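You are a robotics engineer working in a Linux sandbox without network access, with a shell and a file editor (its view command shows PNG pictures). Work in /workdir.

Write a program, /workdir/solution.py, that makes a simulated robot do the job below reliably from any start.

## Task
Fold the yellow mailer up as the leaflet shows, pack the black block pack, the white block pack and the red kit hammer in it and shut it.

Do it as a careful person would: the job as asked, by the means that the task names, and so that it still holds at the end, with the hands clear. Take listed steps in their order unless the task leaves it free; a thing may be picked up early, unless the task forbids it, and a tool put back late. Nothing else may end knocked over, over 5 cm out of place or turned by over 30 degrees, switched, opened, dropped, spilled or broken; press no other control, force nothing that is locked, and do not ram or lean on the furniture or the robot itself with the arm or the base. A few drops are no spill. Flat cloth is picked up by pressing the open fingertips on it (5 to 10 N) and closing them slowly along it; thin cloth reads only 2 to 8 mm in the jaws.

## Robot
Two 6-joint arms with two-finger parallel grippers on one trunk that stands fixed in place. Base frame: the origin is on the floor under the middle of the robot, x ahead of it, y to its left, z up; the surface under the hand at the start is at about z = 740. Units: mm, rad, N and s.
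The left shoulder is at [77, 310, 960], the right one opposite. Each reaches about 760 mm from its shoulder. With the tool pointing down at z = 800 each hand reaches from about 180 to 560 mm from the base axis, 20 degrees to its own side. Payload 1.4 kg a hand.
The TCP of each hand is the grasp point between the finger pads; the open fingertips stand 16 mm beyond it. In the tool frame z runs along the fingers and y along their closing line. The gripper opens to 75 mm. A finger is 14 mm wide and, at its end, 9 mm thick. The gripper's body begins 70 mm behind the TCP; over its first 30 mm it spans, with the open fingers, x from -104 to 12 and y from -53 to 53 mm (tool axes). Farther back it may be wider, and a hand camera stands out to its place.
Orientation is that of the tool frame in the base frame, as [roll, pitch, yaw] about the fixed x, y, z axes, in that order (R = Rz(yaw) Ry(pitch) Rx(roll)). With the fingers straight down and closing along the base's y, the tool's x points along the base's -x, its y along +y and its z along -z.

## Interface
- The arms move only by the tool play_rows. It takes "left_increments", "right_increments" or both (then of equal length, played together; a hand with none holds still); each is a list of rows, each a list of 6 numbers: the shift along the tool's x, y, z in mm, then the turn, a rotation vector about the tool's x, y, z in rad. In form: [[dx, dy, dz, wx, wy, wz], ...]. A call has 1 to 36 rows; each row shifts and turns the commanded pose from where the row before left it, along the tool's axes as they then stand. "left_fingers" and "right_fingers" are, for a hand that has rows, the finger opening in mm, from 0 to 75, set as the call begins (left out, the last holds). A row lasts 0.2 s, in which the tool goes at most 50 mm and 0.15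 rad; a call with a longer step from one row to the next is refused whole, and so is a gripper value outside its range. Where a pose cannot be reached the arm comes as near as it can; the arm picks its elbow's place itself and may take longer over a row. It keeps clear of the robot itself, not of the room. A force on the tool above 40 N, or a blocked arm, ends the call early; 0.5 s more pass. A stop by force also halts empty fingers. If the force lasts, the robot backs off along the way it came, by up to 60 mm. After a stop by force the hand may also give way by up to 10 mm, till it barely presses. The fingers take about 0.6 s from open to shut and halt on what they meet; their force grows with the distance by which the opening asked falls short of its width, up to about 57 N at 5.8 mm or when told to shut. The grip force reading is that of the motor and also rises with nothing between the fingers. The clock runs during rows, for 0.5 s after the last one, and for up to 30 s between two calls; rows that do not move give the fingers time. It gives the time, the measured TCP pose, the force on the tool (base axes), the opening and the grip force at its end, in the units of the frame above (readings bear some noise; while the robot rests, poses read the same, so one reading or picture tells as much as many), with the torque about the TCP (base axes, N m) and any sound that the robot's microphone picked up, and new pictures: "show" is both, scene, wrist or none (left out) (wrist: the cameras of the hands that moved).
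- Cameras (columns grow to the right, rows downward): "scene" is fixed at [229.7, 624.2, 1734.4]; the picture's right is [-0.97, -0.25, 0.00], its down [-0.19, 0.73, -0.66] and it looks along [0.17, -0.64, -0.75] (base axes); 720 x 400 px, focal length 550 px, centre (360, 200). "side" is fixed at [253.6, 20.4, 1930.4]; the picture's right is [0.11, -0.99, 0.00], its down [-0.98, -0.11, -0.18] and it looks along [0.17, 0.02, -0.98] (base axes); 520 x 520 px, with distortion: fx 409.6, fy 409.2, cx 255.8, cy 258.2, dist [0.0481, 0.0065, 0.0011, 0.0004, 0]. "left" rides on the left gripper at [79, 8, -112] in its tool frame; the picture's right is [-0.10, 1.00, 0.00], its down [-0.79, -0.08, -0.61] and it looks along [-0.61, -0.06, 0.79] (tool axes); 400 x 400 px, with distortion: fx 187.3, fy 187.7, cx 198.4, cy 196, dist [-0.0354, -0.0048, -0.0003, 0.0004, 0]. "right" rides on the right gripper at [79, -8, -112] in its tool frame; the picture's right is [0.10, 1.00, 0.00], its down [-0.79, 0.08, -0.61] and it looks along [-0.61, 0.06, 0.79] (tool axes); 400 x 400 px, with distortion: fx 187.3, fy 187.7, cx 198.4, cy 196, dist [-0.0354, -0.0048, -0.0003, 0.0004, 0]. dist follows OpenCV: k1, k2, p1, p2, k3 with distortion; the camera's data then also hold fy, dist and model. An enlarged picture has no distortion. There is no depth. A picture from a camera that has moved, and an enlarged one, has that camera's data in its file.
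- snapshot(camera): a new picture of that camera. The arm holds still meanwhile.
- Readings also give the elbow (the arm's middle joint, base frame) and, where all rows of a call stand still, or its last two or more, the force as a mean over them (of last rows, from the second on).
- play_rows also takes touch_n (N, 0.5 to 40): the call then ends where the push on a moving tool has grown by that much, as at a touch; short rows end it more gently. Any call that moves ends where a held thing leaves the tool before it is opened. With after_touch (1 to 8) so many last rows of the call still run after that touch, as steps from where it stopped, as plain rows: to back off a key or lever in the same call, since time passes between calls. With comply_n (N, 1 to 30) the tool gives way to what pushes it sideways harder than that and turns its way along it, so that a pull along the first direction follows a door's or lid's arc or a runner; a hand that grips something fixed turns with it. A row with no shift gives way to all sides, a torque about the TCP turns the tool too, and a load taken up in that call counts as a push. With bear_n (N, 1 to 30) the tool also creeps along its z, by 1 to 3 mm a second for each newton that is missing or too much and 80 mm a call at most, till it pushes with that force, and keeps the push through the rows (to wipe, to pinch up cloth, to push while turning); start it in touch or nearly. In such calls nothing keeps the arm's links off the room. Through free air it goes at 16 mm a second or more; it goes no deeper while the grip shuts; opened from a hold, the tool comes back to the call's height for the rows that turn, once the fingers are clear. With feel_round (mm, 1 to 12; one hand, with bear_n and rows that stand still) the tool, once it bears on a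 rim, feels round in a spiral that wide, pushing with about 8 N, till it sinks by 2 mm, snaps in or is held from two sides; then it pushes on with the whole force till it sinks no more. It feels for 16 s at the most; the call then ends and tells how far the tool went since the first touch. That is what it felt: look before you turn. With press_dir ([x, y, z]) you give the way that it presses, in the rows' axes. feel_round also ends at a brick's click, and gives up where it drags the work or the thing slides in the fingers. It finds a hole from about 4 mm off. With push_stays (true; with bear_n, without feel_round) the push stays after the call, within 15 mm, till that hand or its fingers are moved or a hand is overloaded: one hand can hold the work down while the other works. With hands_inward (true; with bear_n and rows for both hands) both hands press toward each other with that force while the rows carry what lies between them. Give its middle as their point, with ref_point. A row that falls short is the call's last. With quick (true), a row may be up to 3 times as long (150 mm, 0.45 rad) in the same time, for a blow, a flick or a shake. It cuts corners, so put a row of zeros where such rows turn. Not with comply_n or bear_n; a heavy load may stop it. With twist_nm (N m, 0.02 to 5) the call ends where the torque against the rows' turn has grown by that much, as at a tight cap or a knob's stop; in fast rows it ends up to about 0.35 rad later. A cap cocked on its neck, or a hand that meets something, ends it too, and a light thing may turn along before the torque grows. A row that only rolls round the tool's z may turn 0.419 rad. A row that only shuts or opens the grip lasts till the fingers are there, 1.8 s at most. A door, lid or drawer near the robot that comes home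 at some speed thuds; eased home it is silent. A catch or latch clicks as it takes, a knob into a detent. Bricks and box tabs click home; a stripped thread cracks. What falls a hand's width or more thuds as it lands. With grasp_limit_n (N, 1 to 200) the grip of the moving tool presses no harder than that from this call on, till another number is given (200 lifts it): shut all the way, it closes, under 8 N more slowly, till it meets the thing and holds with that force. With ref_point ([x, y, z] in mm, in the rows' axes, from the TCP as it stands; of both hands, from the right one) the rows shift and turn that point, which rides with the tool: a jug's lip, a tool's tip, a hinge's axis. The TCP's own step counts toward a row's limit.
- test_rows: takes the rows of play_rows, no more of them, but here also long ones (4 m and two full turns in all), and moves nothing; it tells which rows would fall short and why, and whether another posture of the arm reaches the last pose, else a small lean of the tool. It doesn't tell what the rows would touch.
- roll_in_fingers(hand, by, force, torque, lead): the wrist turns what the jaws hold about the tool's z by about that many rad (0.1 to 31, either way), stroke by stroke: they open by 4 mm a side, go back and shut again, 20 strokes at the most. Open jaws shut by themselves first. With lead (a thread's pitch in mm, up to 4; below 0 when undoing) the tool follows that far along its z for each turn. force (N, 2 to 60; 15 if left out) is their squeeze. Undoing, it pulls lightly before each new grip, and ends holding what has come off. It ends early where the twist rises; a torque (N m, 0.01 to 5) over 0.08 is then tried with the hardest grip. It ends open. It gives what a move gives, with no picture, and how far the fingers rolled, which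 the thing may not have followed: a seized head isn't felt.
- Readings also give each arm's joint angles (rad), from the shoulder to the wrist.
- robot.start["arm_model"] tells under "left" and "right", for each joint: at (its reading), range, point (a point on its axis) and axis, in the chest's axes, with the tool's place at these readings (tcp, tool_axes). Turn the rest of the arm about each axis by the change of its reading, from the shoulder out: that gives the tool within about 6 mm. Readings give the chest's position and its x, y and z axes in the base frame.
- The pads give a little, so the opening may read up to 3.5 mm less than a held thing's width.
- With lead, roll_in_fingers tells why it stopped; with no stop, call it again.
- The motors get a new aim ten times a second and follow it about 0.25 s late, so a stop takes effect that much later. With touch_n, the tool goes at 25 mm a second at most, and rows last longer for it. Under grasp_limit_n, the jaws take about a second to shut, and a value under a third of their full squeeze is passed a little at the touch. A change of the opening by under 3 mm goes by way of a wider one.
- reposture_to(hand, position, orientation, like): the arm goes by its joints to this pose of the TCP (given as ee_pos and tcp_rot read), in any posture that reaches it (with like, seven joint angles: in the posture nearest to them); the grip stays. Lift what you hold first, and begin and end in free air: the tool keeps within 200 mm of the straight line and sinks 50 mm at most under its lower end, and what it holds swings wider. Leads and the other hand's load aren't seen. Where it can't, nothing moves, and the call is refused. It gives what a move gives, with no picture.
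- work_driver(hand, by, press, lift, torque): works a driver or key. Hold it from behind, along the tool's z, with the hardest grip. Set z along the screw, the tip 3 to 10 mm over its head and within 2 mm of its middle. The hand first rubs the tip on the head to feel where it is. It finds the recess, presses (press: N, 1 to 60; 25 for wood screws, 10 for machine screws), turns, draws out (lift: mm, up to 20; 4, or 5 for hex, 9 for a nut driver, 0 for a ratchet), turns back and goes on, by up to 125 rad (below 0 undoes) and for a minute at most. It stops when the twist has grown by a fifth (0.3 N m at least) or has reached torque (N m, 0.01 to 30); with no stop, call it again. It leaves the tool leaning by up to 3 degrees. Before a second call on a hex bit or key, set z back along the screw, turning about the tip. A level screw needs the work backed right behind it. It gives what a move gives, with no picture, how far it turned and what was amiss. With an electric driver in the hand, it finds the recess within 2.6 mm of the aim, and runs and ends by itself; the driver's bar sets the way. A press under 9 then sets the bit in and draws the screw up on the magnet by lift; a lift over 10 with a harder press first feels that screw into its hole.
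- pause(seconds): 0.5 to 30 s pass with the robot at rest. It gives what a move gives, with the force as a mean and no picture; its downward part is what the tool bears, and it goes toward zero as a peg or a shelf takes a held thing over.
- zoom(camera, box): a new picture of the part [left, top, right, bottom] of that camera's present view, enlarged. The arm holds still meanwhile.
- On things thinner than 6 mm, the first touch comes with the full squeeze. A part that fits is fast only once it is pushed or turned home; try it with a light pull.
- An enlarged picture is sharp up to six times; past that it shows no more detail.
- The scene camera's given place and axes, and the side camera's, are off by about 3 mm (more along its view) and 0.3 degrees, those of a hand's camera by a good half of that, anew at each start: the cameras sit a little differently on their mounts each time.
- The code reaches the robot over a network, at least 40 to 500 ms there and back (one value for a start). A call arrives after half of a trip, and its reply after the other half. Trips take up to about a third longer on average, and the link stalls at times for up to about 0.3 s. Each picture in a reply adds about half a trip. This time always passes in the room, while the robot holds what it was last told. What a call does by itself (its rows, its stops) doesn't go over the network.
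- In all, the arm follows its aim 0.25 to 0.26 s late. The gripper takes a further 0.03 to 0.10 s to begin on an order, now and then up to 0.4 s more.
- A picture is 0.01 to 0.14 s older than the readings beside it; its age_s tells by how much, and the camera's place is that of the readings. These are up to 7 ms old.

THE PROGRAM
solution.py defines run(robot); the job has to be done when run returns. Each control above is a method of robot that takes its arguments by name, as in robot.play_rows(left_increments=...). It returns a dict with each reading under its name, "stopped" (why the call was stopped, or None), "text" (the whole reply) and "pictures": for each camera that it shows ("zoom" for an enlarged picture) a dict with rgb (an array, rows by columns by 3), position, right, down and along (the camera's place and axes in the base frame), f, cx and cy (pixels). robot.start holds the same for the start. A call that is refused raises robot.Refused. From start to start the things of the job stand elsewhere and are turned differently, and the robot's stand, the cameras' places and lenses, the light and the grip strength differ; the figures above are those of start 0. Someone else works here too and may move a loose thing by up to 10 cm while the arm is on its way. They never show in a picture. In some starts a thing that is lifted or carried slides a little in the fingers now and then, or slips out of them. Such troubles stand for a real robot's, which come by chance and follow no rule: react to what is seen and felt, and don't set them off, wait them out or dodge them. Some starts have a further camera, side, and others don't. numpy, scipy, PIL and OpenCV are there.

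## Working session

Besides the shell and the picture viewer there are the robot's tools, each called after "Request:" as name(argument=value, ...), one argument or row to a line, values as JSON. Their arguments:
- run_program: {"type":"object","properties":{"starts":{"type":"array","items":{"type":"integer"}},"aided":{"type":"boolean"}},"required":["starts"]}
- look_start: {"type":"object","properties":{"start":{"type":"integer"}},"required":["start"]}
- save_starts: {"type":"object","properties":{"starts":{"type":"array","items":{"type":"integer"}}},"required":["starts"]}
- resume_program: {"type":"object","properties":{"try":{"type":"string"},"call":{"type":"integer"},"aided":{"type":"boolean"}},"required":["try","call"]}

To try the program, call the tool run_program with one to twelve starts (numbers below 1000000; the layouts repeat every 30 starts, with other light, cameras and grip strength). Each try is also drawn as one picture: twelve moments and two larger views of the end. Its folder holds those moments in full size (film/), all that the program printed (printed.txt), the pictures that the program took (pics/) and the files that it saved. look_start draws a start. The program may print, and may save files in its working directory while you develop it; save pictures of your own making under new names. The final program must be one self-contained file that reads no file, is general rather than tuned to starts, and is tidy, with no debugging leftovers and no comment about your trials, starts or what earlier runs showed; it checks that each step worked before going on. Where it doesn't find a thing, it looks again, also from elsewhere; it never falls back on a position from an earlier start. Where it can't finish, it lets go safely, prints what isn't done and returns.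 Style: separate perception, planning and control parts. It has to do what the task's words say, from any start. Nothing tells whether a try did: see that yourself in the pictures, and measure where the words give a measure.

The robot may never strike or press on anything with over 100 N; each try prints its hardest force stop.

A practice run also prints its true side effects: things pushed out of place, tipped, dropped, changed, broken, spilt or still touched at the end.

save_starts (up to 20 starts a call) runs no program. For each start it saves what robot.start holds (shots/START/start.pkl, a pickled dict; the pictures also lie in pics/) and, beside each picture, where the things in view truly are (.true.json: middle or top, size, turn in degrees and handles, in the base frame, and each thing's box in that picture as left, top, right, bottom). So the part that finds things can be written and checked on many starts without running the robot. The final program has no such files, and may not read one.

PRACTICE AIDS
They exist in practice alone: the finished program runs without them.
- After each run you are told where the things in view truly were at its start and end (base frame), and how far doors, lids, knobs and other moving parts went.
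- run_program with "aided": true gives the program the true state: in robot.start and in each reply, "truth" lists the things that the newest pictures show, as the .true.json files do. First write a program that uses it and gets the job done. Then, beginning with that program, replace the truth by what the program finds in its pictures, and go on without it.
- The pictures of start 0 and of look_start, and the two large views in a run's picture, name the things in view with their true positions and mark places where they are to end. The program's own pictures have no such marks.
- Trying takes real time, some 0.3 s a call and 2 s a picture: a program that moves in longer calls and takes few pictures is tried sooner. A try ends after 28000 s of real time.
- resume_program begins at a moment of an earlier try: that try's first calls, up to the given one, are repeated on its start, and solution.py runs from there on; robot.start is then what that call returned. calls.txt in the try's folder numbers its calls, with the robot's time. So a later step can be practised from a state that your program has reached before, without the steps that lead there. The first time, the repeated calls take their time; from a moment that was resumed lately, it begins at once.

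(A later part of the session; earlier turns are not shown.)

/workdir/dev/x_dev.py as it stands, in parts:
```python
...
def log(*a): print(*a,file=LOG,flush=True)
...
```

```bash
cd /workdir/dev; cat p6_arms.py p7_bench.py; cat x_dev.py lg.sh
```

```text
# ---------------------------------------------------------------- control

class Trouble(Exception):
    """A step did not go as planned."""


class Slipped(Trouble):
    """The robot stopped because something went out from between the fingers."""


class Arms:
    """Moves the fingertips along true poses in the base frame, allowing for the arms' errors and softness."""

    def __init__(self, robot, errors):
        self.robot, self.reply, self.errors, self.heard = robot, robot.start, errors, ""
        self.command = {hand: read_tip(self.reply, hand) for hand in HANDS}
        self.load = {hand: NO_LOAD for hand in HANDS}
        self.adrift = set()

    def call(self, control, **arguments):
        try:
            reply = getattr(self.robot, control)(**arguments)
        except self.robot.Refused as refusal:
            raise Trouble(str(refusal)) from refusal
        if "time" in reply:
            self.reply = reply
            self.heard += "".join(line for line in reply["text"].splitlines() if line.startswith("heard"))
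        return reply

    def joints(self, hand):
        return read_joints(self.reply, hand)

    def tip(self, hand):
        return self.errors[hand].true_tip(self.joints(hand))

    def width(self, hand):
        return self.reply[hand + "_width"]

    def balls(self, hand):
        return arm_balls(hand, self.joints(hand) + self.errors[hand].zeros, self.width(hand))

    def view(self, camera, picture):
        """A picture that was taken just now, made ready for measuring."""
        arms = np.vstack([arm_balls(hand, self.joints(hand), self.width(hand)) if hand == camera else self.balls(hand)
                          for hand in HANDS])
        if camera not in HANDS:
            return View(picture, arms)
        view = View(picture, arms, camera, self.joints(camera), read_tip(self.reply, camera))
        view.camera = self.errors[camera].true_camera(view.joints, view.mount)
        return view

    def snapshot(self, camera):
        return self.view(camera, self.call("snapshot", camera=camera)["pictures"][camera])

    def aim(self, hand):
        """The true pose that the hand is told to hold, less the lead that makes its load."""
        joints = solve_joints(hand, self.command[hand])[0]
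        bend = np.zeros(6)
        for _ in range(3):
            bend = joint_bends(hand, joints - bend + self.errors[hand].zeros, self.load[hand])
        return self.errors[hand].true_tip(joints - bend)

    def shortfall(self, hand, direction):
        """The further force along a direction that would bring the fingertips level with their aim."""
        return direction @ (self.aim(hand) - self.tip(hand))[:3, 3] / (direction @ compliance(hand, self.joints(hand)) @ direction)

    def follow(self, paths, pace=10, least=1, **options):
        """Play ways, given in the base frame, for one hand or for both in step; raises Trouble where the robot stops."""
        last, poses = [Way(self.aim(hand), self.load[hand]) for hand in paths], {hand: [] for hand in paths}
        for ways in zip(*paths.values()):
            strides = np.max([(*gap(a.pose, b.pose), np.linalg.norm(b.load[:3] - a.load[:3])) for a, b in zip(last, ways)], 0)
            count = int(np.ceil(max(*strides / (pace, 6.5, 2), 0.1)))
            for hand, a, b in zip(paths, last, ways):
                for share in np.arange(1, count + 1) / count:
                    joints = self.errors[hand].motor_joints(blend(a.pose, b.pose, share), a.load + share * (b.load - a.load))
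                    poses[hand].append(forward(hand, joints))
                self.load[hand] = b.load
            last = ways
        self.send({hand: rows + rows[-1:] * (least - len(rows)) for hand, rows in poses.items()}, **options)

    def send(self, poses, **options):
        """Play commanded poses as rows; a step that is too long for one row is split."""
        pairs = {hand: list(zip([self.command[hand], *rows], rows)) for hand, rows in poses.items()}
        splits = np.max([[1 + int(max(np.divide(gap(*pair), (46, 8.4)))) for pair in rows] for rows in pairs.values()], 0)
        poses = {hand: [blend(*pair, part / count) for pair, count in zip(rows, splits) for part in range(1, count + 1)]
                 for hand, rows in pairs.items()}
        for first in range(0, splits.sum(), 36):
            increments, ends = {}, {}
            for hand, row_poses in poses.items():
                chain = [self.command[hand], *row_poses[first:first + 36]]
                changes = [TIP @ inverse(a) @ b @ inverse(TIP) for a, b in zip(chain, chain[1:])]
                increments[hand + "_increments"] = [[float(x) for x in (*change[:3, 3], *rotvec(change))] for change in changes]
                ends[hand] = chain[-1]
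            reply = self.call("play_rows", **increments, **options)
            self.command.update(ends)
            if "out of reach" in reply["text"]:
                self.adrift.update(poses)
            if reply["stopped"]:
                self.adrift.update(HANDS)
                for hand in HANDS:
                    self.command[hand], self.load[hand] = read_tip(reply, hand), NO_LOAD
                raise (Slipped if "left the tool" in reply["stopped"] else Trouble)(reply["stopped"])

    def realign(self, hand):
        """In free air: where the robot's commanded pose may have parted from the one kept here, make them one again."""
        distance, angle = gap(self.command[hand], read_tip(self.reply, hand))
        if hand in self.adrift or distance > 9 or angle > 3:
            if distance > 25:
                self.command[hand] = read_tip(self.reply, hand)
            pose = self.command[hand] @ inverse(TIP)
            self.call("reposture_to", hand=hand, position=pose[:3, 3].tolist(), like=list(self.reply[hand + "_joint angles"]),
                      orientation=Rotation.from_matrix(pose[:3, :3]).as_euler("xyz").tolist())
            self.adrift.discard(hand)

    def play(self, place, **steps):
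        """Carry out a step, planned in the frame `place`, for one hand or one for each, and check how it ends."""
        options, paths = {}, {}
        for hand, step in steps.items():
            paths[hand] = [Way(place @ way.pose, move_wrench(place, way.load)) for way in step.ways]
            if step.fingers is not None:
                options[hand + "_fingers"] = float(step.fingers)
            if step.grip:
                options["grasp_limit_n"] = step.grip
        timing = min(step.pace for step in steps.values()), max(step.rows for step in steps.values())
        ends = {hand: paths[hand][-1:] if hand in paths else [Way(self.aim(hand), self.load[hand])] for hand in HANDS}
        try:
            self.follow(paths, *timing, **options)
        except Slipped:
            if any(step.holds for step in steps.values()):
                raise
            self.follow(ends, *timing, **options)
        for hand, step in steps.items():
            if step.holds and not step.holds[0] < self.width(hand) < step.holds[1]:
                raise Trouble(f"the {hand} fingers do not hold what they should")
            if gap(self.aim(hand), self.tip(hand))[0] > step.slack:
                raise Trouble(f"the {hand} hand is held back")
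            if step.hold:
                self.call("pause", seconds=step.hold)

    def glide(self, hand, stations, opening=None):
        """Go through free air by the joints, past stations given as true poses."""
        joints, poses = solve_joints(hand, self.command[hand])[0], []
        for station in stations:
            target = self.errors[hand].motor_joints(station, NO_LOAD)
            fine = [forward(hand, q) for q in np.linspace(joints, target, 9)]
            strides = np.array([gap(a, b) for a, b in zip(fine, fine[1:])]).max(0) * 8
            count = int(np.ceil(max(strides[0] / 35, strides[1] / 7.5, 0.1)))
            poses += [forward(hand, q) for q in np.linspace(joints, target, count + 1)[1:]]
            joints = target
        self.load[hand] = NO_LOAD
        self.send({hand: poses}, **({} if opening is None else {hand + "_fingers": float(opening)}))
        self.realign(hand)


# ---------------------------------------------------------------- control: two hands at one mailer

OTHER = {"left": "right", "right": "left"}
PARK = {"left": frame(rot_y(-10) @ DOWN, (330, 360, 980)), "right": frame(rot_y(-10) @ DOWN, (330, -500, 980))}
TABLE_POINTS = np.array([(x, y) for x in (350, 530) for y in (-260, -80, 100, 280, 420)])


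class Bench:
    """Joins what is seen, planned and done: it keeps the picture of the mailer true while the hands work on it."""

    def __init__(self, robot):
        self.sight = Sight()
        self.arms = Arms(robot, self.sight.errors)
        self.first_views = [self.arms.view(*entry) for entry in robot.start["pictures"].items()]
        self.mounts = {view.hand: view.mount for view in self.first_views}
        self.fixed_cameras = [name for name in robot.start["pictures"] if name not in HANDS]
        self.clutter, self.holder, self.worked, self.lying = None, None, set(), {}

    @property
    def place(self):
        return self.sight.place

    @property
    def angles(self):
        return self.sight.angles

    def expect(self, angles):
        """Note the angles that creases should have by now; those that change will be measured with more care."""
        self.worked.update(name for name, angle in angles.items() if abs(angle - self.angles[name]) > 4)
        self.sight.angles = {**self.angles, **angles}

    def room(self, hand):
        return Room(self.sight.errors[hand], self.place, self.angles, self.clutter, self.arms.balls(OTHER[hand]))

    def go(self, hand, pose, opening=None, cargo=NO_BALLS):
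        if gap(self.arms.aim(hand), pose) < (1, 1) and opening is None:
            return
        width = self.arms.width(hand)
        stations = self.room(hand).route(self.arms.aim(hand), pose, width, width if opening is None else opening, cargo)
        if stations is None:
            raise Trouble(f"the {hand} hand finds no free way")
        self.arms.glide(hand, stations, opening)

    def park(self, hand):
        if self.holder == hand:
            self.release(hand)
        self.go(hand, PARK[hand])

    def plan(self, room, make, seeds, strides, enough=8):
        """The steps that `make` gives for the values, near some seeds, that leave room enough."""
        steps = make(*search(lambda *values: room.score(make(*values)), seeds, strides, enough)[0])
        least, what, step = min(room.margins(steps))
        if least < -4:
            raise Trouble(f"the {room.hand} hand has no room for '{step}' because of {what}")
        return steps

    def play(self, **steps):
        for way in (way for step in steps.values() for way in step.ways if way.angles):
            self.expect(way.angles)
        self.arms.play(self.place, **steps)

    def perform(self, hand, steps, approach=True):
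        if approach:
            self.go(hand, self.place @ steps[0].ways[0].pose, steps[0].fingers)
        for step in steps:
            self.play(**{hand: step})

    def attempt(self, hand, make, seeds, strides, enough=8):
        self.perform(hand, self.plan(self.room(hand), make, seeds, strides, enough))

    def steer(self, lead, direction, limits, extra=0.0, **steps):
        """Play steps in short stretches, and let one hand push harder along a direction for as long as it lags."""
        for first in [*range(0, len(steps[lead].ways), 3), -1]:
            parts = {hand: Step(step.name, step.ways[first:][:3]) for hand, step in steps.items()}
            along = direction(parts[lead].ways[-1].angles)
            parts[lead].ways = [Way(way.pose, way.load + wrench(extra * along, way.pose[:3, 3]), way.angles)
                                for way in parts[lead].ways]
            self.play(**parts)
            extra = np.clip(extra + 0.8 * self.arms.shortfall(lead, self.place[:3, :3] @ along), *limits)
        return extra

    def stance(self, hand):
        """Where a hand is told to be and what it puts on, in the mailer's frame."""
        return Way(inverse(self.place) @ self.arms.aim(hand), move_wrench(inverse(self.place), self.arms.load[hand]))

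    def hold(self, hand, to, side=32):
        """Hold the box down by its front wall, with that wall at this angle and the fingers slanted by about `side`."""
        if self.holder != hand:
            self.park(OTHER[hand])
            self.attempt(hand, partial(hold_front_wall, self.angles, hand, to), [(side,)], (2,), 0)
            self.holder, pose = hand, self.stance(hand).pose
            self.play(**{hand: Step("press", [Way(pose, pressing(5, pose[:3, 3]))], holds=ON_CARD)})

    def carry(self, hand, target):
        """Slide the mailer to another place by the panel that a hand holds."""
        stance, grip = self.stance(hand), inverse(self.place) @ self.arms.tip(hand)
        moves = [blend(np.eye(4), inverse(self.place) @ target, share) for share in np.linspace(0, 1, 8)]
        shift = (moves[-1] @ stance.pose - stance.pose)[:3, 3]
        pull = (1.2 - 0.3 * stance.load[2]) * shift / max(np.linalg.norm(shift), 15)
        ways = [Way(move @ stance.pose, move_wrench(move, stance.load)) for move in moves]
        ways = [Way(way.pose, way.load + wrench(pull, way.pose[:3, 3])) for way in ways[1:]] + ways[-1:]
        try:
            self.play(**{hand: Step("carry", ways, holds=(0.5, 12))})
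        finally:
            self.sight.place = on_table(self.arms.tip(hand) @ inverse(grip))

    @contextmanager
    def tilted(self, tilt):
        """While this lasts, the holding hand keeps the box tilted so, and does not press it down."""
        level = self.stance(self.holder)
        self.play(**{self.holder: Step("tip", [Way(level.pose), Way(tilt @ level.pose)], pace=6, holds=ON_CARD)})
        yield
        self.play(**{self.holder: Step("level", [Way(level.pose), level], pace=6, holds=ON_CARD)})

    @property
    def carrying_tilt(self):
        """While the held box has its left flap out, that flap has to pass over what lies beside it."""
        return tipping("left", 9 if self.holder and not self.sight.locked else 0)

    def move_box(self, target):
        if max(gap(self.place, target) / np.array([6, 2])) > 1:
            with self.tilted(self.carrying_tilt):
                self.carry(self.holder, target)

    def release(self, hand, opening=50):
        self.holder = None
        self.perform(hand, let_go(self.stance(hand), opening), approach=False)

    def lift_off(self, hand):
        pose = self.stance(hand).pose
        self.play(**{hand: Step("off", [Way(shifted(pose, z * UP)) for z in (0, 12, 60)])})

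    def withdraw(self):
        """After trouble: stop pushing, let go, and take both hands away from the mailer."""
        self.expect({name: max(self.sight.measured[name], set_angle(self.angles[name])) for name in self.worked})
        for hand in sorted(HANDS, key=lambda hand: hand == self.holder):
            if self.room(hand).clearance(solve_joints(hand, self.arms.aim(hand)[None])[0], self.arms.width(hand)) < 12:
                with suppress(Trouble):
                    width = self.arms.width(hand)
                    self.arms.follow({hand: [Way(self.arms.tip(hand))]}, least=3,
                                     **{hand + "_fingers": min(75.0, width + 25 * (width > 0.5))})
                    self.arms.follow({hand: [Way(pose) for pose in self.room(hand).way_out(self.arms.aim(hand), self.arms.width(hand))]})
            with suppress(Trouble):
                self.go(hand, PARK[hand])
        self.holder = None

    def picture_from(self, hand, pose):
        if self.room(hand).reach(pose) < 9:
            raise Trouble(f"the {hand} hand cannot reach its viewpoint")
        self.go(hand, pose, 75)
        return self.arms.snapshot(hand)

    def view_over(self, point):
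        """A picture from the left hand that looks down on a point."""
        pose = overhead_view(self.room("left"), self.mounts["left"], self.arms.aim("left"), np.array(point))
        if pose is None:
            raise Trouble("the left hand cannot look there")
        return self.picture_from("left", pose)

    def spot(self, name):
        """Find an item: where it lay last, or else anywhere on the table. Its neighbours are noted anew too."""
        item, last = ITEMS[name], self.lying[name][:2, 3]
        for middle in [last, *sorted(TABLE_POINTS, key=lambda point: np.linalg.norm(point - last))]:
            with suppress(Trouble):
                view = self.view_over((*middle, BOARD))
                pose, fit = item.find(view, BOARD, middle, 130)
                if fit > 0.7 * item.sure and np.linalg.norm(pose[:2, 3] - middle) > 40:
                    view = self.view_over(pose[:3, 3])
                    pose, fit = item.find(view, BOARD, pose[:2, 3], 40)
                if fit > item.sure:
                    for other in list(ITEMS)[list(ITEMS).index(name) + 1:]:
                        found, fit = ITEMS[other].find(view, BOARD, self.lying[other][:2, 3], 100)
                        if fit > ITEMS[other].sure:
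                            self.lying[other] = found
                    self.lying[name] = pose
                    return pose
        raise Trouble(f"the {name} is not to be found")

    def look(self, hand, count=2):
        """Measure the mailer's place and creases with a hand's camera; look for it farther off if it is not where expected."""
        for shift in (0, 60, 150):
            if shift:
                views = views + [self.arms.snapshot(camera) for camera in self.fixed_cameras]
                self.sight.place = locate(views, self.place, self.angles, shift, shift / 3)
            expected = self.sight.loosened(self.worked)
            poses = telling_views(self.room(hand), self.mounts[hand], self.arms.aim(hand), expected.mailer_variance(), count)
            views = [self.picture_from(hand, pose) for pose in poses]
            if views and self.sight.measure(views, self.worked):
                self.worked = set()
                return
        raise Trouble("the mailer cannot be made out")


# ---------------------------------------------------------------- dev harness
import pickle,sys,os,time,traceback
np.set_printoptions(precision=1,suppress=True,linewidth=200)
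LIMIT=1900
LOG=open('log.txt','w')
def log(*a): print(*a,file=LOG,flush=True)
def brief(o,n=2): return ' | '.join('%d %s@%s'%x for x in sorted(o)[:n])
def short(n): return ''.join(w[0] for w in n.split()) if ' ' in n else n[0].upper()
def pl(p): return '(%.0f,%.0f,%.1f)'%(p[0,3],p[1,3],heading(p))
class DevArms(Arms):
    n=0
    def call(s,control,**k):
        s.n+=1; r=super().call(control,**k)
        if 'time' in r:
            for l in r['text'].split('\n'):
                if not l.startswith(('stops so far','time:','left_','right_','chest ','left joints allow','right joints allow')): log('   TEXT',s.n,l[:170])
        if control=='reposture_to': log('   REALIGN',s.n,k['hand'])
        for t in r.get('truth',()):
            if 'centre' in t and 'mailer' not in t['name']:
                old=vars(s).setdefault('where',{}).setdefault(t['name'],t['centre'])
                if np.linalg.norm(np.subtract(old,t['centre']))>8 and list(x['name'] for x in r['truth']).count(t['name'])==1 and (t['name'] not in ITEMS or s.width('left')>70): log('   MOVED',s.n,t['name'],old,t['centre']); s.where[t['name']]=t['centre']
        if r.get('time',0)>LIMIT: 1/0
        if 'truth' in r: s.truth={t['name']:t for t in r['truth']}; s.seen.update(s.truth)
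        return r
    def view(s,camera,picture):
        v=super().view(camera,picture)
        v.raw=(picture,np.vstack([arm_balls(h,s.joints(h),s.width(h)) if h==camera else s.balls(h) for h in HANDS]),v.hand,v.joints,read_tip(s.reply,camera) if v.hand else np.eye(4))
        return v
def _find(s,view,ground,middle,reach,f=Item.find):
    pose,fit=f(s,view,ground,middle,reach); n=[k for k,v in ITEMS.items() if v is s][0]; t=DevArms.me.seen.get(n); e=''
    if t: e='true (%.0f,%.0f,%.0f,%.0f)'%(*t['centre'],t['yaw'])
    log('  find',n[:5],pl(pose),'z%.0f fit %.2f'%(ground,fit),e); pickle.dump((view.raw,view.camera,n,ground,middle,reach,t),open(f'find{DevArms.me.n}{n[0]}.pkl','wb')); return pose,fit
Item.find=_find
BaseArms=Arms; Arms=DevArms
def true_state(T):
    out={}
    for n in CREASES:
        for k,t in T.items():
            if 'now' in t and k.endswith('mailer '+{'front':'front wall','back':'back wall','tuck':'tuck flap'}.get(n,n.replace('outer','outer wall').replace('top','wall top').replace('inner','inner wall').replace('wing','lid wing'))): out[n]=t['now']
    m=T.get('yellow mailer'); M=table_place(*m['centre'][:2],m['yaw']+90) if m else None
    if 'lid' not in out and M is not None and 'back' in out:
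        for k,t in T.items():
            if 'lid wing' in k:
                a=M[:3,:3].T@t['axis']; g=np.degrees(np.arctan2(a[2],a[0]))-out['back']; out['lid']=(g+60)%180-60
    return M,out
def plain(S): return {k:v for k,v in vars(S).items() if k not in('measure','errors')}|{'angles':dict(S.angles),'ev':{h:S.errors[h].values for h in HANDS}}
def unplain(S,d): vars(S).update(d); S.errors.update({h:ArmErrors(h,v) for h,v in d['ev'].items()}); return S
class Dev(Job):
    fix=False; verbose=1
    def __init__(s,robot):
        DevArms.seen={}; super().__init__(robot); DevArms.me=s.arms; s.gauge=None; s.looks=0; s.t0=time.process_time(); s.stage=0
        m=s.sight.measure
    def save(s,name):
        a={k:v for k,v in vars(s.arms).items() if k not in('robot','errors')}; a['reply']=dict(a['reply'],pictures={})
        pickle.dump(({k:v for k,v in vars(s).items() if k not in('arms','first_views','survey_views','sight','clutter') and not callable(v)},plain(s.sight),s.clutter and vars(s.clutter),a),open(f's{s.arms.n}.pkl','wb'))
    def load(s,path):
        j,si,c,a=pickle.load(open('/workdir/runs/'+path+'.pkl','rb')); vars(s).update(j); unplain(s.sight,si)
        s.clutter=Clutter.__new__(Clutter); vars(s.clutter).update(c); vars(s.arms).update(a); s.t0=time.process_time()
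    def plan(s,room,make,seeds,strides,enough=8):
        t=time.process_time(); v,b=search(lambda *v:room.score(make(*v)),seeds,strides,enough); m=room.margins(make(*v))
        if min(m)[0]<4 or s.verbose>1: log('  plan',room.hand[0],np.round(v),brief(m),'%.1fs'%(time.process_time()-t))
        return super().plan(room,make,[v],np.multiply(strides,0),enough)
    def best_place(s,seeds,work,carrier=None,strides=(16,16,4)):
        t=time.process_time(); p=super().best_place(seeds,work,carrier,strides); r=s.rooms_at(p,work,carrier)
        log('  place',pl(p),'slide %.0f'%r[-1],brief([m for h,a,st in work for m in s.room(h).changed(place=p,arm=NO_BALLS,angles=a).margins(st)]) if min(r[:-1])<4 else '','%.1fs'%(time.process_time()-t)); return p
    def play(s,**steps):
        try: super().play(**steps)
        finally:
            for h,st in steps.items():
                t=inverse(s.place)@s.arms.tip(h); g=inverse(s.place)@s.arms.aim(h); e=t[:3,3]-g[:3,3]
                if s.verbose>1 or np.linalg.norm(e)>12: log('   ',s.arms.n,st.name,h[0],np.round(t[:3,3]).astype(int),'err',np.round(e).astype(int),'%.0fdeg'%gap(t,g)[1],'w',s.arms.width(h),s.changes())
    def changes(s):
        M,A=true_state(getattr(s.arms,'truth',{})); old=vars(s).setdefault('told',{}); new={n:a for n,a in A.items() if abs(a-old.get(n,0))>2}; old.update(new)
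        txt=' '.join('%s=%.0f'%(short(n),a) for n,a in new.items())
        if M is not None and s.gauge is not None:
            d=inverse(s.place)@s.gauge@M
            if gap(d,old.get('M',np.eye(4)))>(3,0) or gap(d,old.get('M',np.eye(4)))[1]>1.5: txt+=' M%s'%pl(d); old['M']=d
        return txt
    def compare(s):
        M,A=true_state(s.arms.seen); txt=''
        if M is not None:
            if s.gauge is None: s.gauge=s.place@inverse(M); log('  gauge',(s.place-M)[:3,3],'%.1f'%heading(s.gauge))
            M=on_table(s.gauge@M); d=inverse(M)@s.place; txt='d%s'%pl(d)
            if s.fix and (np.linalg.norm(d[:2,3])>22 or abs(heading(d))>5): s.sight.place=M; txt+=' FIXED'
        for n in CREASES:
            a=s.angles[n]; new=abs(a-s.shown.get(n,0))>3 if hasattr(s,'shown') else False; off=n in A and abs(a-A[n])>3
            if new or off: txt+=' %s=%.0f'%(short(n),a)+('[%.0f]'%A[n] if n in A else '')
            if n in A and s.fix and abs(a-A[n])>12 and n.split()[-1] not in('top','inner'): s.sight.angles[n]=A[n]; txt+='!'
        s.shown=dict(s.angles); return txt,M,A
    def look(s,hand,count=2):
        got=[]; sight=s.sight
        def measure(views,worked):
            pre=plain(sight); t=time.process_time(); ok=Sight.measure(sight,views,worked); got.append((pre,[v.raw for v in views],set(worked),time.process_time()-t)); return ok
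        sight.measure=measure; s.arms.seen={}
        try: super().look(hand,count)
        finally:
            del sight.measure; txt,M,A=s.compare()
            if got: pickle.dump((got,M,A),open(f'look{s.arms.n}.pkl','wb')); log(s.arms.n,'t%d'%s.arms.reply['time'],'look',hand[0],pl(s.place),'%.2f'%getattr(sight,'share',0),'x%d'%len(got) if len(got)>1 else '',txt)
            s.save('s')
    def survey(s):
        super().survey(); log(s.arms.n,'survey',pl(s.place),'back',s.clutter.back,s.compare()[0]); log('  items',[(pl(p),[t['centre'][:2] for k,t in s.arms.seen.items() if k==n]) for n,p in s.lying.items()])
    def recover(s,trouble,hand):
        log(s.arms.n,'TROUBLE',trouble); s.zoom(); super().recover(trouble,hand)
    def zoom(s,cams=('scene','side'),p=(0,0,50),size=420):
        for v,cam in zip([v for v in s.first_views if not v.hand],s.fixed_cameras):
            if cam in cams:
                q=apply(s.place,p); uv=v.pixels(q); r=size/2*v.picture['f']/np.linalg.norm(q-v.camera[:3,3]); H,W=v.card.shape; rx=r*W/H
                with suppress(Exception): s.arms.call('zoom',camera=cam,box=[int(max(0,uv[0]-rx)),int(max(0,uv[1]-r)),int(min(W,uv[0]+rx)),int(min(H,uv[1]+r))])
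    def work(s,first=None,last=99):
        for i,(name,stage) in enumerate(s.stages().items()):
            if (s.stage if first is None else first)<=i<=last:
                s.stage=i; s.save('s'); log('==',i,name,'call',s.arms.n,'t%d'%s.arms.reply['time'],'cpu%d'%(time.process_time()-s.t0))
                try: s.carry_out(stage)
                except Exception as e:
                    log('FAILED',repr(e),'' if isinstance(e,(Unfinished,ZeroDivisionError)) else traceback.format_exc()[-700:]); s.zoom(); return
        s.stage=last+1; s.save('s'); log('== end call',s.arms.n,'t%d'%s.arms.reply['time'],'cpu%d'%(time.process_time()-s.t0))
#!/bin/bash
# lg.sh run_start from-stage to-stage
sed -n "/^== $2 /,/^== ${3:-99} /p" /workdir/runs/$1/log.txt | grep -v '^    [0-9]* \(over\|away\|let go\|open\|off\) [^=]*$' | sed -E 's/ +/ /g; s/\[ /[/g; s/ [0-9]deg//; s/ [0-9.]+s$//; s/; the commanded pose.*//' | cut -c1-${4:-150}
```

```bash
cd /workdir; diff dev_094/p5_moves.py dev/p5_moves.py | head -120; ls; ls tries 2>/dev/null | tail -20
```

```text
22,23c22,25
< def span(angles, name, along, side, camera, lean, hold=0, press=14, play=4):
<     """Lift a flap off the table: one fingertip pins the card behind the crease, the other takes the flap's edge."""
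---
> def span(angles, name, along, side, camera, lean, hold=0, play=6, press=14):
>     """Lift a flap off the table: one fingertip pins the card behind the crease, the other takes the flap's edge.
> 
>     The outer finger lands `play` beyond the edge. While the fingers close or spread, a sideways push makes them inch inward."""
25,30c27,30
<     outward = crease[:3, 0]
<     edge = PANELS[name].length + play
<     opening = min(75, edge - 1)
<     start = jaws(crease, edge - opening / 2, along, 88, side, camera)
<     heel = apply(crease, (edge - opening - 9 + play / 2, along, 1.6))
<     middle = start[:3, 3]
---
>     outward, length = crease[:3, 0], PANELS[name].length
>     opening = min(75, length + 3)
>     landing, start = (jaws(crease, reach, along, 88, side, camera) for reach in (length + play - opening / 2, length / 2 + 2))
>     heel = apply(crease, (-6, along, 1.6))
32a33,35
>     def inching(push):
>         return [Way(start, wrench(-push * outward - press * UP, start[:3, 3]))]
> 
40,42c43,46
<         Step("over", [Way(shifted(start, z * UP), angles=angles) for z in (60, 11)], opening, touch=touch),
<         Step("press", [Way(start), Way(start, pressing(press, middle))], opening, pace=3, touch=touch),
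<         Step("close", [Way(start, pressing(press, middle))], 0, 70, grip=15, touch=touch, rows=9),
---
>         Step("over", [Way(shifted(landing, z * UP), angles=angles) for z in (60, 11)], opening, touch=touch),
>         Step("press", [Way(landing), Way(landing, pressing(press, landing[:3, 3]))], opening, pace=3, touch=touch),
>         Step("close", inching(2), 0, 70, grip=15, touch=touch, rows=9),
>         Step("spread", inching(5), length, touch=touch, rows=4),
66c70
<     load = pressing(press, apply(crease, (0, along, 0)))
---
>     load = pressing(press, apply(crease, (0, along, 0))) / (to - rest)
69c73
<              Step("close", [Way(start, load)], 0, width(rest), grip=12, touch=touch, rows=5)]
---
>              Step("close", [Way(start)], 0, width(rest), grip=12, touch=touch, rows=5)]
72c76
<         ways = [Way(pose(a, width(a) / 2), load, dict(angles, **{name: a})) for a in np.linspace(low, high, 6)]
---
>         ways = [Way(pose(a, width(a) / 2), (a - rest) * load, dict(angles, **{name: a})) for a in np.linspace(low, high, 6)]
175c179
< def stand_up(angles, name, along, side, camera, press, depth=17):
---
> def stand_up(angles, name, along, side, camera, press, to):
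177,181c181,202
<     states = course(angles, (name,), [68, 102]) + course(angles, (name,), [102, 60], 14)[1:]
<     foot = apply(crease_frames(angles)[name], (0, along, 0))
<     loads = [holding(state, {name: 0 if i < 7 else 50}, (name,)) + pressing(press, foot) for i, state in enumerate(states)]
<     return seize(angles, name, 68, depth, along, side, camera, (24, 200), press=press) + [
<         swing(name, states, PANELS[name].length - depth, along, side, camera, loads)]
---
>     depth = np.clip(PANELS[name].length * sin(angles[name]) - 7, 17, 21)
>     there, back = course(angles, (name,), [to, 102]), course(angles, (name,), [102, 60], 14)[1:]
>     down = pressing(press, apply(crease_frames(angles)[name], (0, along, 0)))
>     loads = [holding(state, {name: kept}, (name,)) + down for part, kept in ((there, 0), (back, 50)) for state in part]
>     return seize(angles, name, to, depth, along, side, camera, (24, 200), press=press) + [
>         swing(name, there + back, PANELS[name].length - depth, along, side, camera, loads)]
> 
> 
> def span_ear(angles, side=-15, play=6):
>     return span(dict(angles, **{BACK_EAR: 0}), BACK_EAR, -35, side, 1, 62, 0, play)
> 
> 
> def stand_ear(angles, side=-15):
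>     return stand_up(angles, BACK_EAR, -28, side, 1, 0.5, 68)
> 
> 
> def span_front(angles, along=30, side=9, play=6):
>     return span(dict(angles, front=0), "front", along, side, -1, 46, SETTING, play)
> 
> 
> def stand_front(angles, along=30, side=15):
>     return stand_up(angles, "front", along, side, 1, 3, 66)
542,552c563,585
< def pull_nearer(item, pose, way_round, tilt, roll, distance):
<     """Hook two fingers behind an item that lies too far off, and pull it across its length."""
<     toward = np.array([0, way_round, 0])
<     behind = item.width / 2 + 15 + 14 * np.tan(np.radians(tilt))
<     start = pose @ frame(leaning(90 * way_round, tilt, roll), (item.grip_at, -way_round * behind, 4 + 7 * sin(tilt)))
<     end, touch = shifted(start, (distance + 8) * pose[:3, :3] @ toward), ("table", "clutter")
<     clear = shifted(end, -10 * pose[:3, :3] @ toward)
<     return [Step("over", [Way(shifted(start, 50 * UP))], 40, touch=touch),
<             Step("down", [Way(start)], 40, pace=6, touch=touch),
<             Step("pull", [Way(blend(start, end, share)) for share in (0.3, 0.6, 1)], 40, pace=6, touch=touch),
<             Step("away", [Way(clear), Way(shifted(clear, 50 * UP))], 40, touch=touch)]
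---
> def pull(side, distance, opening, toward, tilt, roll):
>     """Hook the fingers behind an item and pull it; `side` is a frame at the foot of its side, and its x points the way."""
>     start = side @ frame(leaning(toward, tilt, roll), (-15 - 14 * np.tan(np.radians(tilt)) * max(cos(toward), 0), 0, 4 + 7 * sin(tilt)))
>     end, touch = shifted(start, (distance + 8) * side[:3, 0]), ("table", "clutter")
>     clear = shifted(end, -10 * side[:3, 0])
>     return [Step("over", [Way(shifted(start, 50 * UP))], opening, touch=touch),
>             Step("down", [Way(start)], opening, pace=6, touch=touch),
>             Step("pull", [Way(blend(start, end, share)) for share in (0.3, 0.6, 1)], opening, pace=6, touch=touch),
>             Step("away", [Way(clear), Way(shifted(clear, 50 * UP))], opening, touch=touch)]
> 
> 
> def pull_across(item, pose, goal, tilt, roll):
>     """Pull an item that lies too far off across its length, toward a point."""
>     way_round = np.sign(pose[:3, 1] @ (goal - pose[:3, 3]))
>     return pull(pose @ frame(rot_z(90 * way_round), (item.grip_at, -way_round * item.width / 2, 0)), 40, 40, 0, tilt, roll)
> 
> 
> def pull_along(item, pose, goal, tilt, roll):
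>     """Pull an item out from beside its neighbour along its length, toward a point."""
>     way_round = np.sign(pose[:3, 0] @ (goal - pose[:3, 3]))
>     side = pose @ frame(rot_z(90 - 90 * way_round), (-way_round * item.outline[:, 0].max(), 0, 0))
>     x, y, _ = apply(inverse(side), goal)
>     return pull(side, 60, 0, np.degrees(np.arctan2(y, x)), tilt, roll)
dev
dev_091
dev_094
pics
runs
shots
solution.py
start0
```

```bash
cd /workdir; grep -n "def lift_flap" -A14 dev_094/p8_job.py; grep -n "trim" dev_094/p8_job.py; cd dev; for s in 60 68 79; do echo "#### $s"; ./lg.sh 096_start$s 1 3 | grep -v "plan\|place" | head -60; done
```

```text
93:    def lift_flap(self, name, make, seeds, strides):
94-        """Span a flap. The opening tells if the fingers stand too far in or out, and the next try makes up for it."""
95-        steps = self.plan(self.room("right"), make, seeds, strides)
96-        self.sight.place = self.place @ frame(origin=self.trim[name] * crease_frames({})[name][:3, 0])
97-        self.perform("right", steps[:3])
98-        short = PANELS[name].length - 7 - self.arms.width("right")
99-        self.trim[name] += 3 if short > 18 else -0.6 * short
100-        if short > 18:
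101-            raise Trouble(f"the fingers have missed the edge of the {name}")
102-        self.perform("right", steps[3:], approach=False)
103-
104-    def span_ear(self, angles, side=-15):
105-        return span(dict(angles, **{BACK_EAR: 0}), BACK_EAR, -35, side, 1, 62)
106-
107-    def stand_ear(self, angles, side=-15):
14:        self.post, self.trim = None, dict.fromkeys(CREASES, 0.0)
96:        self.sight.place = self.place @ frame(origin=self.trim[name] * crease_frames({})[name][:3, 0])
99:        self.trim[name] += 3 if short > 18 else -0.6 * short
#### 60
== 1 bringing the blank into reach call 64 t110 cpu14
 67 press r [0 -1 1] err [0 -1 -2] w 0.0 
 68 drag r [-48 -61 1] err [5 -2 -2] w 0.0 M(-24,-25,1.0)
73 t132 look r (355,-237,-7.1) 0.92 d(1,0,0.3)
 76 press r [101 139 0] err [0 -2 -1] w 65.0 
 77 close r [102 138 0] err [0 -1 -1] w 53.9 
 78 spread r [101 137 0] err [-1 -2 -2] w 61.6 M(-1,-3,-0.3)
 79 close r [101 137 -1] err [0 -2 -2] w 52.5 
 80 spread r [100 132 0] err [-1 -7 -2] w 61.8 
 81 close r [102 134 0] err [0 -4 -1] w 51.9 
 82 spread r [101 134 0] err [-1 -5 -2] w 62.0 M(-1,-7,-0.3)
 83 close r [101 136 0] err [0 -3 -2] w 45.4 
 84 span r [100 110 6] err [-2 -10 -30] w 0.0 
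90 t167 look r (351,-250,-7.1) 0.93 d(1,0,0.4)
 93 press r [101 140 0] err [0 -1 -1] w 66.4 
 94 close r [101 138 -1] err [-1 0 -2] w 54.6 
 95 span r [101 119 32] err [0 0 -4] w 46.8 lbe=62
 96 open r [100 117 44] err [-1 2 3] w 74.5 lbe=29 M(-1,-3,-0.4)
101 t194 look r (350,-253,-7.0) 0.93 d(0,0,0.4) lbe=29[29]
 104 down r [94 147 19] err [0 3 4] w 33.9 
 105 close r [95 143 24] err [0 -1 9] w 13.3 lbe=36
 106 squeeze r [94 124 41] err [-1 -11 12] w 1.7 lbe=64
 107 squeeze r [95 122 43] err [0 1 4] w 1.7 lbe=67
 108 swing r [95 128 42] err [0 2 5] w 1.7 lbe=61
 109 carry r [68 154 40] err [3 -3 4] w 1.7 lbe=59 M(61,-6,33.6)
 110 let go r [93 130 38] err [-1 -3 2] w 50.4 lbe=48 M(-2,0,-0.4)
116 t244 look l (408,-267,26.6) 0.89 d(-1,-1,0.1) lbe=48[48]
== 2 folding up the front wall call 116 t244 cpu43
 120 press r [-109 -61 1] err [-3 -1 -1] w 74.4 
 121 close r [-108 -60 1] err [-4 0 -1] w 57.8 
 122 spread r [-108 -59 1] err [-3 1 0] w 71.0 M(5,1,-0.1)
 123 close r [-106 -59 0] err [-2 1 -1] w 55.8 
 124 spread r [-107 -58 0] err [-2 2 -1] w 71.6 M(9,2,0.9)
 125 close r [-105 -59 1] err [-1 1 -1] w 49.3 
 126 spread r [-107 -58 1] err [-3 2 0] w 71.5 M(12,3,0.9)
 127 close r [-104 -59 1] err [0 1 -1] w 44.7 
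 129 span r [-88 -59 7] err [4 1 -26] w 0.0 M(7,2,-0.1)
135 t301 look r (420,-259,27.4) 0.92 d(1,-1,-0.2)
 138 press r [-110 -30 1] err [-3 0 -1] w 74.8 
 139 close r [-108 -29 0] err [-4 1 -1] w 64.1 
 140 spread r [-107 -29 1] err [-3 1 0] w 71.0 
 141 close r [-108 -30 1] err [-4 0 -1] w 59.8 
 142 spread r [-106 -28 1] err [-2 2 -1] w 71.0 M(4,1,0.2)
 143 close r [-107 -29 1] err [-3 1 -1] w 56.0 
 144 spread r [-106 -28 1] err [-2 2 0] w 71.2 M(7,2,0.2)
 145 close r [-106 -29 0] err [-2 1 -1] w 53.0 
 147 span r [-86 -30 8] err [6 0 -25] w 0.8 M(1,1,0.2)
153 t352 look r (424,-257,27.3) 0.92 d(1,-1,-0.2)
 156 press r [-111 -20 1] err [-4 0 -1] w 74.9 
 157 close r [-109 -19 1] err [-5 1 0] w 60.7 M(-2,0,0.2)
 158 spread r [-104 -19 1] err [0 1 0] w 71.3 M(1,1,0.2)
 159 close r [-108 -19 1] err [-4 1 -1] w 58.1 
 160 spread r [-108 -18 1] err [-3 2 -1] w 70.9 M(5,1,0.2)
 161 close r [-107 -18 0] err [-3 2 -1] w 53.4 
 162 spread r [-103 -19 1] err [1 1 0] w 71.4 M(9,1,0.2)
 163 close r [-105 -20 1] err [-1 0 -1] w 51.8 
 165 span r [-86 -19 8] err [6 1 -25] w 0.2 M(3,1,-0.8)
171 t400 look r (429,-253,27.3) 0.92 d(1,-0,-0.2)
 174 press r [-111 -18 0] err [-4 2 -1] w 74.9 
 175 close r [-109 -18 0] err [-5 2 -1] w 62.4 
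#### 68
== 1 bringing the blank into reach call 60 t102 cpu14
 63 press r [98 142 0] err [-3 0 -1] w 64.8 
 64 close r [97 139 0] err [-4 0 -2] w 54.7 
 65 span r [96 116 20] err [-5 -4 -16] w 34.7 lbe=12
71 t129 look r (318,-221,8.7) 0.94 d(-1,-1,0.7) lbe=15[14]
 74 press r [97 141 0] err [-4 0 -1] w 65.0 
 75 close r [96 137 -1] err [-6 -2 -2] w 58.6 lbe=10
 76 span r [96 117 30] err [-5 -2 -6] w 48.2 lbe=76
 77 open r [97 117 43] err [-5 2 2] w 75.2 lbe=35
82 t155 look r (318,-220,8.5) 0.92 d(-1,-1,0.5) lbe=35[35]
 85 down r [94 145 24] err [0 3 4] w 30.1 
 86 close r [93 143 24] err [-1 1 4] w 12.7 
 87 squeeze r [93 127 41] err [-1 -7 10] w 1.9 lbe=65 M(3,2,0.5)
 88 squeeze r [94 123 43] err [0 2 4] w 1.9 lbe=68
 89 swing r [94 128 40] err [-1 2 4] w 1.9 lbe=61
 90 carry r [95 118 40] err [-2 0 4] w 1.9 M(6,-9,1.5)
 91 let go r [95 127 38] err [-1 -1 2] w 49.8 lbe=48 M(2,3,0.1)
97 t209 look l (326,-230,10.1) 0.95 d(1,-2,0.1) lbe=49[48]
 100 down l [121 138 39] err [3 2 3] w 25.9 
 101 close l [120 136 39] err [2 0 4] w 2.5 lbe=51 M(-2,5,-0.1)
 102 squeeze l [121 134 39] err [3 0 2] w 1.5 
 103 swing l [37 134 71] err [-11 -13 18] w 1.7 B=86 lbe=22 M(-35,10,-2.1)
 104 swing l [79 141 56] err [-6 0 -2] w 1.7 B=43 lbe=39 M(-6,-2,-1.1)
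 105 carry l [122 158 56] err [-4 -1 -1] w 1.4 M(86,-5,16.9)
 106 let go l [81 142 55] err [-3 1 -2] w 49.8 B=32 M(-6,-3,-1.1)
111 t253 look l (412,-220,27.1) 0.91 d(1,-0,0.1) B=33[32] lbe=39[39]
== 2 folding up the front wall call 111 t253 cpu59
 115 press r [-110 -34 -1] err [-4 1 -2] w 74.1 
 116 close r [-107 -33 -1] err [-3 2 -2] w 65.6 
 118 span r [-87 -35 7] err [5 0 -26] w 0.8 M(-6,1,-0.1)
124 t296 look r (412,-220,27.0) 0.90 d(1,-0,-0.0)
 127 press r [-111 -34 -1] err [-5 1 -2] w 74.8 
 128 close r [-110 -34 -1] err [-6 1 -2] w 61.4 B=30
 129 spread r [-107 -34 -1] err [-3 1 -2] w 71.7 M(4,-0,0.0)
 130 close r [-107 -34 -1] err [-3 1 -2] w 60.4 
 131 spread r [-105 -33 0] err [-1 2 -2] w 71.3 
 132 close r [-106 -33 -1] err [-2 2 -2] w 56.2 
 133 spread r [-104 -33 0] err [0 2 -1] w 71.3 M(10,1,0.0)
 134 close r [-106 -32 -1] err [-2 3 -2] w 52.3 M(7,2,0.0)
 136 span r [-85 -34 7] err [6 1 -27] w 0.0 M(3,1,0.0)
142 t345 look r (419,-214,27.0) 0.92 d(0,1,0.0)
 145 press r [-110 -18 -1] err [-4 2 -2] w 74.6 
 146 close r [-111 -18 0] err [-6 2 -2] w 61.4 
 147 spread r [-101 -18 1] err [3 2 -1] w 71.8 M(3,-0,-0.0)
 148 close r [-108 -17 0] err [-4 3 -2] w 55.0 
 149 spread r [-102 -17 1] err [2 3 -1] w 71.1 M(8,0,-0.0)
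 150 close r [-107 -16 -1] err [-3 4 -2] w 52.9 
 151 spread r [-107 -16 -1] err [-3 4 -2] w 71.1 M(11,2,1.0)
 152 close r [-106 -17 -1] err [-2 3 -2] w 49.2 
 154 span r [-89 -18 7] err [3 2 -26] w 0.2 M(5,1,1.0)
160 t393 look r (428,-208,28.1) 0.90 d(-0,1,0.1)
 163 press r [-112 -18 -1] err [-5 2 -2] w 75.0 
 164 close r [-110 -17 0] err [-6 3 -2] w 60.4 
 165 spread r [-101 -17 0] err [3 3 -1] w 71.8 
 166 close r [-108 -16 0] err [-4 4 -2] w 55.8 
 167 spread r [-101 -16 0] err [3 4 -1] w 71.5 M(8,3,1.9)
 168 close r [-107 -16 0] err [-3 4 -1] w 47.1 
 169 spread r [-102 -15 0] err [2 5 -1] w 71.1 
 170 close r [-108 -15 0] err [-4 5 -2] w 41.2 
 172 span r [-90 -16 7] err [2 4 -27] w 0.1 
#### 79
== 1 bringing the blank into reach call 64 t116 cpu14
 67 press r [102 142 3] err [0 0 1] w 64.7 
 68 close r [101 140 2] err [-1 1 1] w 53.5 
 69 spread r [99 139 1] err [-2 0 0] w 61.2 
 70 close r [101 140 2] err [-1 1 1] w 49.7 
 71 spread r [99 139 2] err [-2 0 0] w 61.3 M(-0,-5,0.0)
 72 close r [100 138 2] err [-1 -1 0] w 47.9 
 73 spread r [99 138 2] err [-2 -1 0] w 61.6 
 74 close r [100 137 2] err [-1 -2 1] w 46.6 
 75 span r [93 111 8] err [-8 -9 -29] w 0.0 M(-6,-4,1.0)
81 t156 look r (339,-215,16.4) 0.90 d(1,0,0.1)
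 84 press r [100 141 2] err [-1 0 0] w 64.7 
 85 close r [100 138 2] err [-2 0 0] w 54.4 
 86 spread r [99 137 1] err [-2 -1 0] w 61.7 
 87 close r [100 138 2] err [-1 -1 0] w 51.5 
 88 spread r [99 137 2] err [-2 -1 0] w 61.0 M(-1,-4,-0.1)
 89 close r [101 138 2] err [-1 -1 0] w 47.8 
 90 spread r [99 135 1] err [-3 -4 0] w 61.5 
 91 close r [100 136 2] err [-1 -3 0] w 44.4 
 92 span r [93 110 9] err [-8 -10 -28] w 0.0 M(-8,-8,-0.1)
98 t195 look r (335,-226,16.3) 0.88 d(1,1,-0.1)
 101 press r [98 141 3] err [-3 -1 1] w 65.7 
 102 close r [97 140 3] err [-4 1 1] w 53.4 
 103 spread r [97 139 2] err [-5 0 0] w 60.9 
 104 close r [97 140 2] err [-4 1 0] w 49.7 
 105 spread r [97 139 2] err [-4 0 0] w 61.6 M(-1,-4,0.1)
 106 close r [97 138 2] err [-4 0 1] w 47.1 
 107 spread r [97 140 2] err [-5 2 0] w 61.9 
 108 close r [98 138 2] err [-4 -1 0] w 45.6 
 109 span r [90 111 8] err [-11 -8 -29] w 0.0 M(-8,-6,1.1)
115 t237 look r (331,-238,16.5) 0.92 d(0,1,0.1)
 118 press r [104 140 1] err [3 -1 -1] w 65.0 
 119 close r [105 139 1] err [3 0 -1] w 50.6 
 120 spread r [105 139 0] err [3 0 -1] w 61.8 
 121 close r [105 139 0] err [3 0 -1] w 46.7 
 122 spread r [105 134 1] err [3 -5 -1] w 62.2 M(0,-6,-0.1)
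 123 close r [105 137 0] err [3 -2 -1] w 46.8 
 124 spread r [105 130 1] err [4 -9 -1] w 61.2 M(0,-9,-0.1)
 125 close r [106 135 0] err [4 -4 -1] w 42.8 
 126 span r [104 114 8] err [3 -6 -28] w 0.2 M(2,-4,-0.1)
132 t278 look r (334,-248,15.8) 0.90 d(0,0,-0.6)
 135 press r [105 141 1] err [3 -1 -1] w 64.2 
 136 close r [105 139 1] err [3 0 -1] w 52.1 
 137 spread r [105 140 1] err [4 1 -1] w 61.7 
 138 close r [105 140 1] err [3 1 -1] w 46.7 
 139 spread r [105 141 1] err [4 2 -1] w 62.0 M(-1,-5,-0.4)
 140 close r [105 139 1] err [4 0 -1] w 42.4 M(0,-2,-0.4)
 141 spread r [105 141 0] err [4 2 -1] w 61.5 M(-1,-7,-1.4)
 142 close r [106 138 1] err [5 -1 -1] w 40.8 
 143 span r [104 116 8] err [3 -4 -29] w 0.1 M(-0,-3,-0.4)
149 t320 look r (335,-259,14.4) 0.93 d(1,-0,0.1)
 152 press r [104 142 1] err [2 1 0] w 64.8 
 153 close r [104 139 1] err [2 0 -1] w 51.7 
 154 spread r [104 135 1] err [2 -3 0] w 62.0 M(-1,-5,-0.1)
 155 close r [104 138 0] err [3 -1 -1] w 46.5 
 156 spread r [104 137 0] err [3 -1 -1] w 61.2 
 157 close r [105 137 1] err [3 -2 -1] w 42.4 
 158 spread r [106 138 1] err [4 -1 -1] w 61.4 M(-0,-10,-1.1)
 159 close r [106 136 1] err [4 -3 -1] w 38.2 M(0,-7,-1.1)
 160 span r [104 116 8] err [2 -4 -28] w 0.0 
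```

```bash
cd /workdir/runs; cat > /tmp/spans.py <<'E'
import re,glob,sys
for d in sorted(glob.glob('/workdir/runs/09[1-9]_*')):
    try: L=open(d+'/log.txt').read().split('\n')
    except: continue
    st=0; out=[]; cur=None
    for l in L:
        m=re.match(r'== (\d+)',l)
        if m: st=int(m.group(1))
        if st not in (1,2): continue
        m=re.match(r'\s+(\d+) (press|close|spread|span|open) r \[(.*?)\] err \[(.*?)\] (\d+)deg w ([\d.]+)(.*)',l)
        if not m: continue
        n,k,t,e,dg,w,rest=m.groups(); t=[int(x) for x in t.split()]; e=[int(x) for x in e.split()]; w=float(w)
        ax=1 if st==1 else 0; sg=1 if st==1 else -1
        if k=='press' and w>30: cur=dict(st=st,t=t,e=sg*e[ax],ez=e[2],ws=[],res='',al=t[1-ax]); out.append(cur)
        elif cur and k=='close' and not cur['res'] and (not cur['ws'] or cur.get('sp')): cur['ws'].append(w); cur['sp']=0
        elif cur and k=='spread': cur['sp']=1
        elif cur and k=='span': cur['res']='OK' if w>25 and e[2]>-14 else 'x%d'%w
    print(d[-11:], ' '.join('%s[%d%+d z%d%+d %s %s]'%('EF'[c['st']-1],abs(c['t'][2-c['st']]),c['e'],c['t'][2],c['ez'],'%.0f'%c['ws'][-1] if c['ws'] else '',c['res']) for c in out if len(c['ws'])<=1))
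E
python3 /tmp/spans.py
```

```text
091_start10 E[140+1 z2+1 52 OK] F[106+1 z1+0 59 x0] F[106+1 z1+0 63 OK]
091_start11 E[139+0 z2+0 51 OK] F[108+3 z1+0 61 OK]
091_start12 E[139-1 z0-2 60 OK] F[108+3 z0-1 65 OK]
091_start14 E[140+0 z0-1 50 OK] F[106+1 z1-1 61 x0] F[108+3 z1+0 64 OK]
091_start15 E[140+0 z0-2 54 x18] F[106+1 z1+0 64 OK]
091_start16 E[139-1 z0-1 54 x25] F[108+3 z0-1 58 x0] F[109+4 z0-2 60 x0] F[109+4 z0-1 58 x0] F[109+4 z0-1 56 x0] F[108+3 z0-2 56 x0] F[109+3 z0-1 61 x0]
091_start17 E[140+0 z1+0 52 OK] F[107+1 z0-1 59 x0] F[107+2 z0-2 63 OK]
091_start18 E[139-1 z0-1 55 OK] F[108+2 z0-2 63 OK]
091_start19 E[140+0 z1-1 56 OK] F[107+2 z0-1 64 OK]
/091_start3 E[140+0 z-1-2 52 OK] F[109+3 z0-2 64 OK]
/091_start5 E[139-1 z2+1 53 OK] F[106+1 z2+0 65 OK]
/091_start9 E[142+2 z5+3 49 OK] F[104-1 z3+2 64 OK]
/092_start0 E[139+0 z2+0 57 OK] F[108+3 z0-1 62 OK]
/092_start1 E[138-1 z1+0 54 OK] F[105+0 z2+0 61 OK]
092_start13 E[139+0 z3+2 48 OK] F[106+2 z2+1 65 OK]
092_start14 E[138-1 z0-1 51 x26] F[107+2 z1+0 59 x0] F[108+3 z0-1 63 OK]
092_start16 E[140+0 z1-1 52 OK] F[106+2 z0-1 62 x0] F[106+1 z0-1 62 OK]
092_start17 E[138-1 z1-1 51 OK] F[106+1 z0-1 65 OK]
/092_start2 E[140+1 z2+1 54 OK] F[105+0 z2+0 66 OK]
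/092_start4 E[138-1 z1-1 54 OK] F[105+0 z1+0 63 OK]
/092_start6 E[139+0 z1-1 50 OK] F[102-2 z3+1 0 ] F[103-1 z1-1 64 OK]
/092_start7 E[139-1 z1+0 54 OK] F[106+2 z2+0 61 OK]
/092_start8 E[140+1 z1+0 56 OK] F[111+6 z-1-2 60 OK]
/092_start9 E[140+1 z3+2 49 OK] F[105+1 z2+1 70 OK]
093_start13 
094_start60 E[137-2 z1-1 48 x0] E[138-1 z2+1 0 ] E[139+0 z1+0 47 x0] E[139-1 z1-1 47 x0] E[140+1 z2+1 0 ] E[140+1 z3+1 0 ]
094_start61 E[138-1 z2+0 56 OK] F[108+3 z0-1 59 x0] F[109+5 z1-1 61 OK]
094_start63 E[139+0 z-1-2 60 OK] F[106+1 z-1-2 64 OK]
094_start64 E[140+1 z1-1 50 OK] F[106+2 z1+0 61 OK]
094_start65 E[139+0 z2+1 49 OK] F[107+2 z2+0 63 OK]
094_start66 E[139+0 z2+0 54 OK] F[107+2 z1+0 61 OK]
094_start67 E[139+0 z1-1 52 OK] F[105+0 z1+0 65 OK]
094_start68 E[140+1 z1-1 50 x0] F[111+6 z-1-2 52 x0] F[106+2 z1+0 0 ] F[105+1 z2+0 0 ] F[110+6 z0-2 56 x0] F[106+1 z1+0 56 ] F[104-1 z2+1 0 ]
094_start71 E[139+0 z2+1 49 OK] F[107+2 z1-1 65 OK]
094_start74 E[139-1 z0-1 48 x34] F[107+2 z0-2 58 x0] F[107+3 z0-1 58 x0] F[107+3 z2+1 0 ] F[107+2 z-1-2 62 OK]
094_start77 E[138-1 z2+1 51 OK] F[106+1 z1-1 69 OK]
094_start79 E[141+1 z2+0 46 x0] E[139+0 z1+0 52 x16] F[107+2 z0-1 57 x0] F[105+1 z2+0 0 ] F[106+1 z0-2 62 x0] F[104+0 z3+1 0 ] F[107+2 z0-2 63 OK]
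95_start103 
95_start104 
095_start60 
095_start61 
095_start65 
095_start68 
095_start74 
095_start79 
095_start90 
095_start98 
96_start104 E[141+0 z1-1 56 OK] F[106+0 z1+0 67 OK]
096_start60 E[140-1 z0-1 55 OK] F[109+2 z0-1 66 x0] F[109+3 z1-1 64 OK]
096_start65 
096_start68 E[142+0 z0-1 55 x34] E[141+0 z0-1 59 OK] F[110+4 z-1-2 66 x0] F[111+4 z-1-3 65 x0]
096_start74 
096_start79 
096_start90 E[141+0 z1-1 55 OK]
096_start98 E[142+1 z0-1 54 x39] F[112+6 z0-2 59 ]
```

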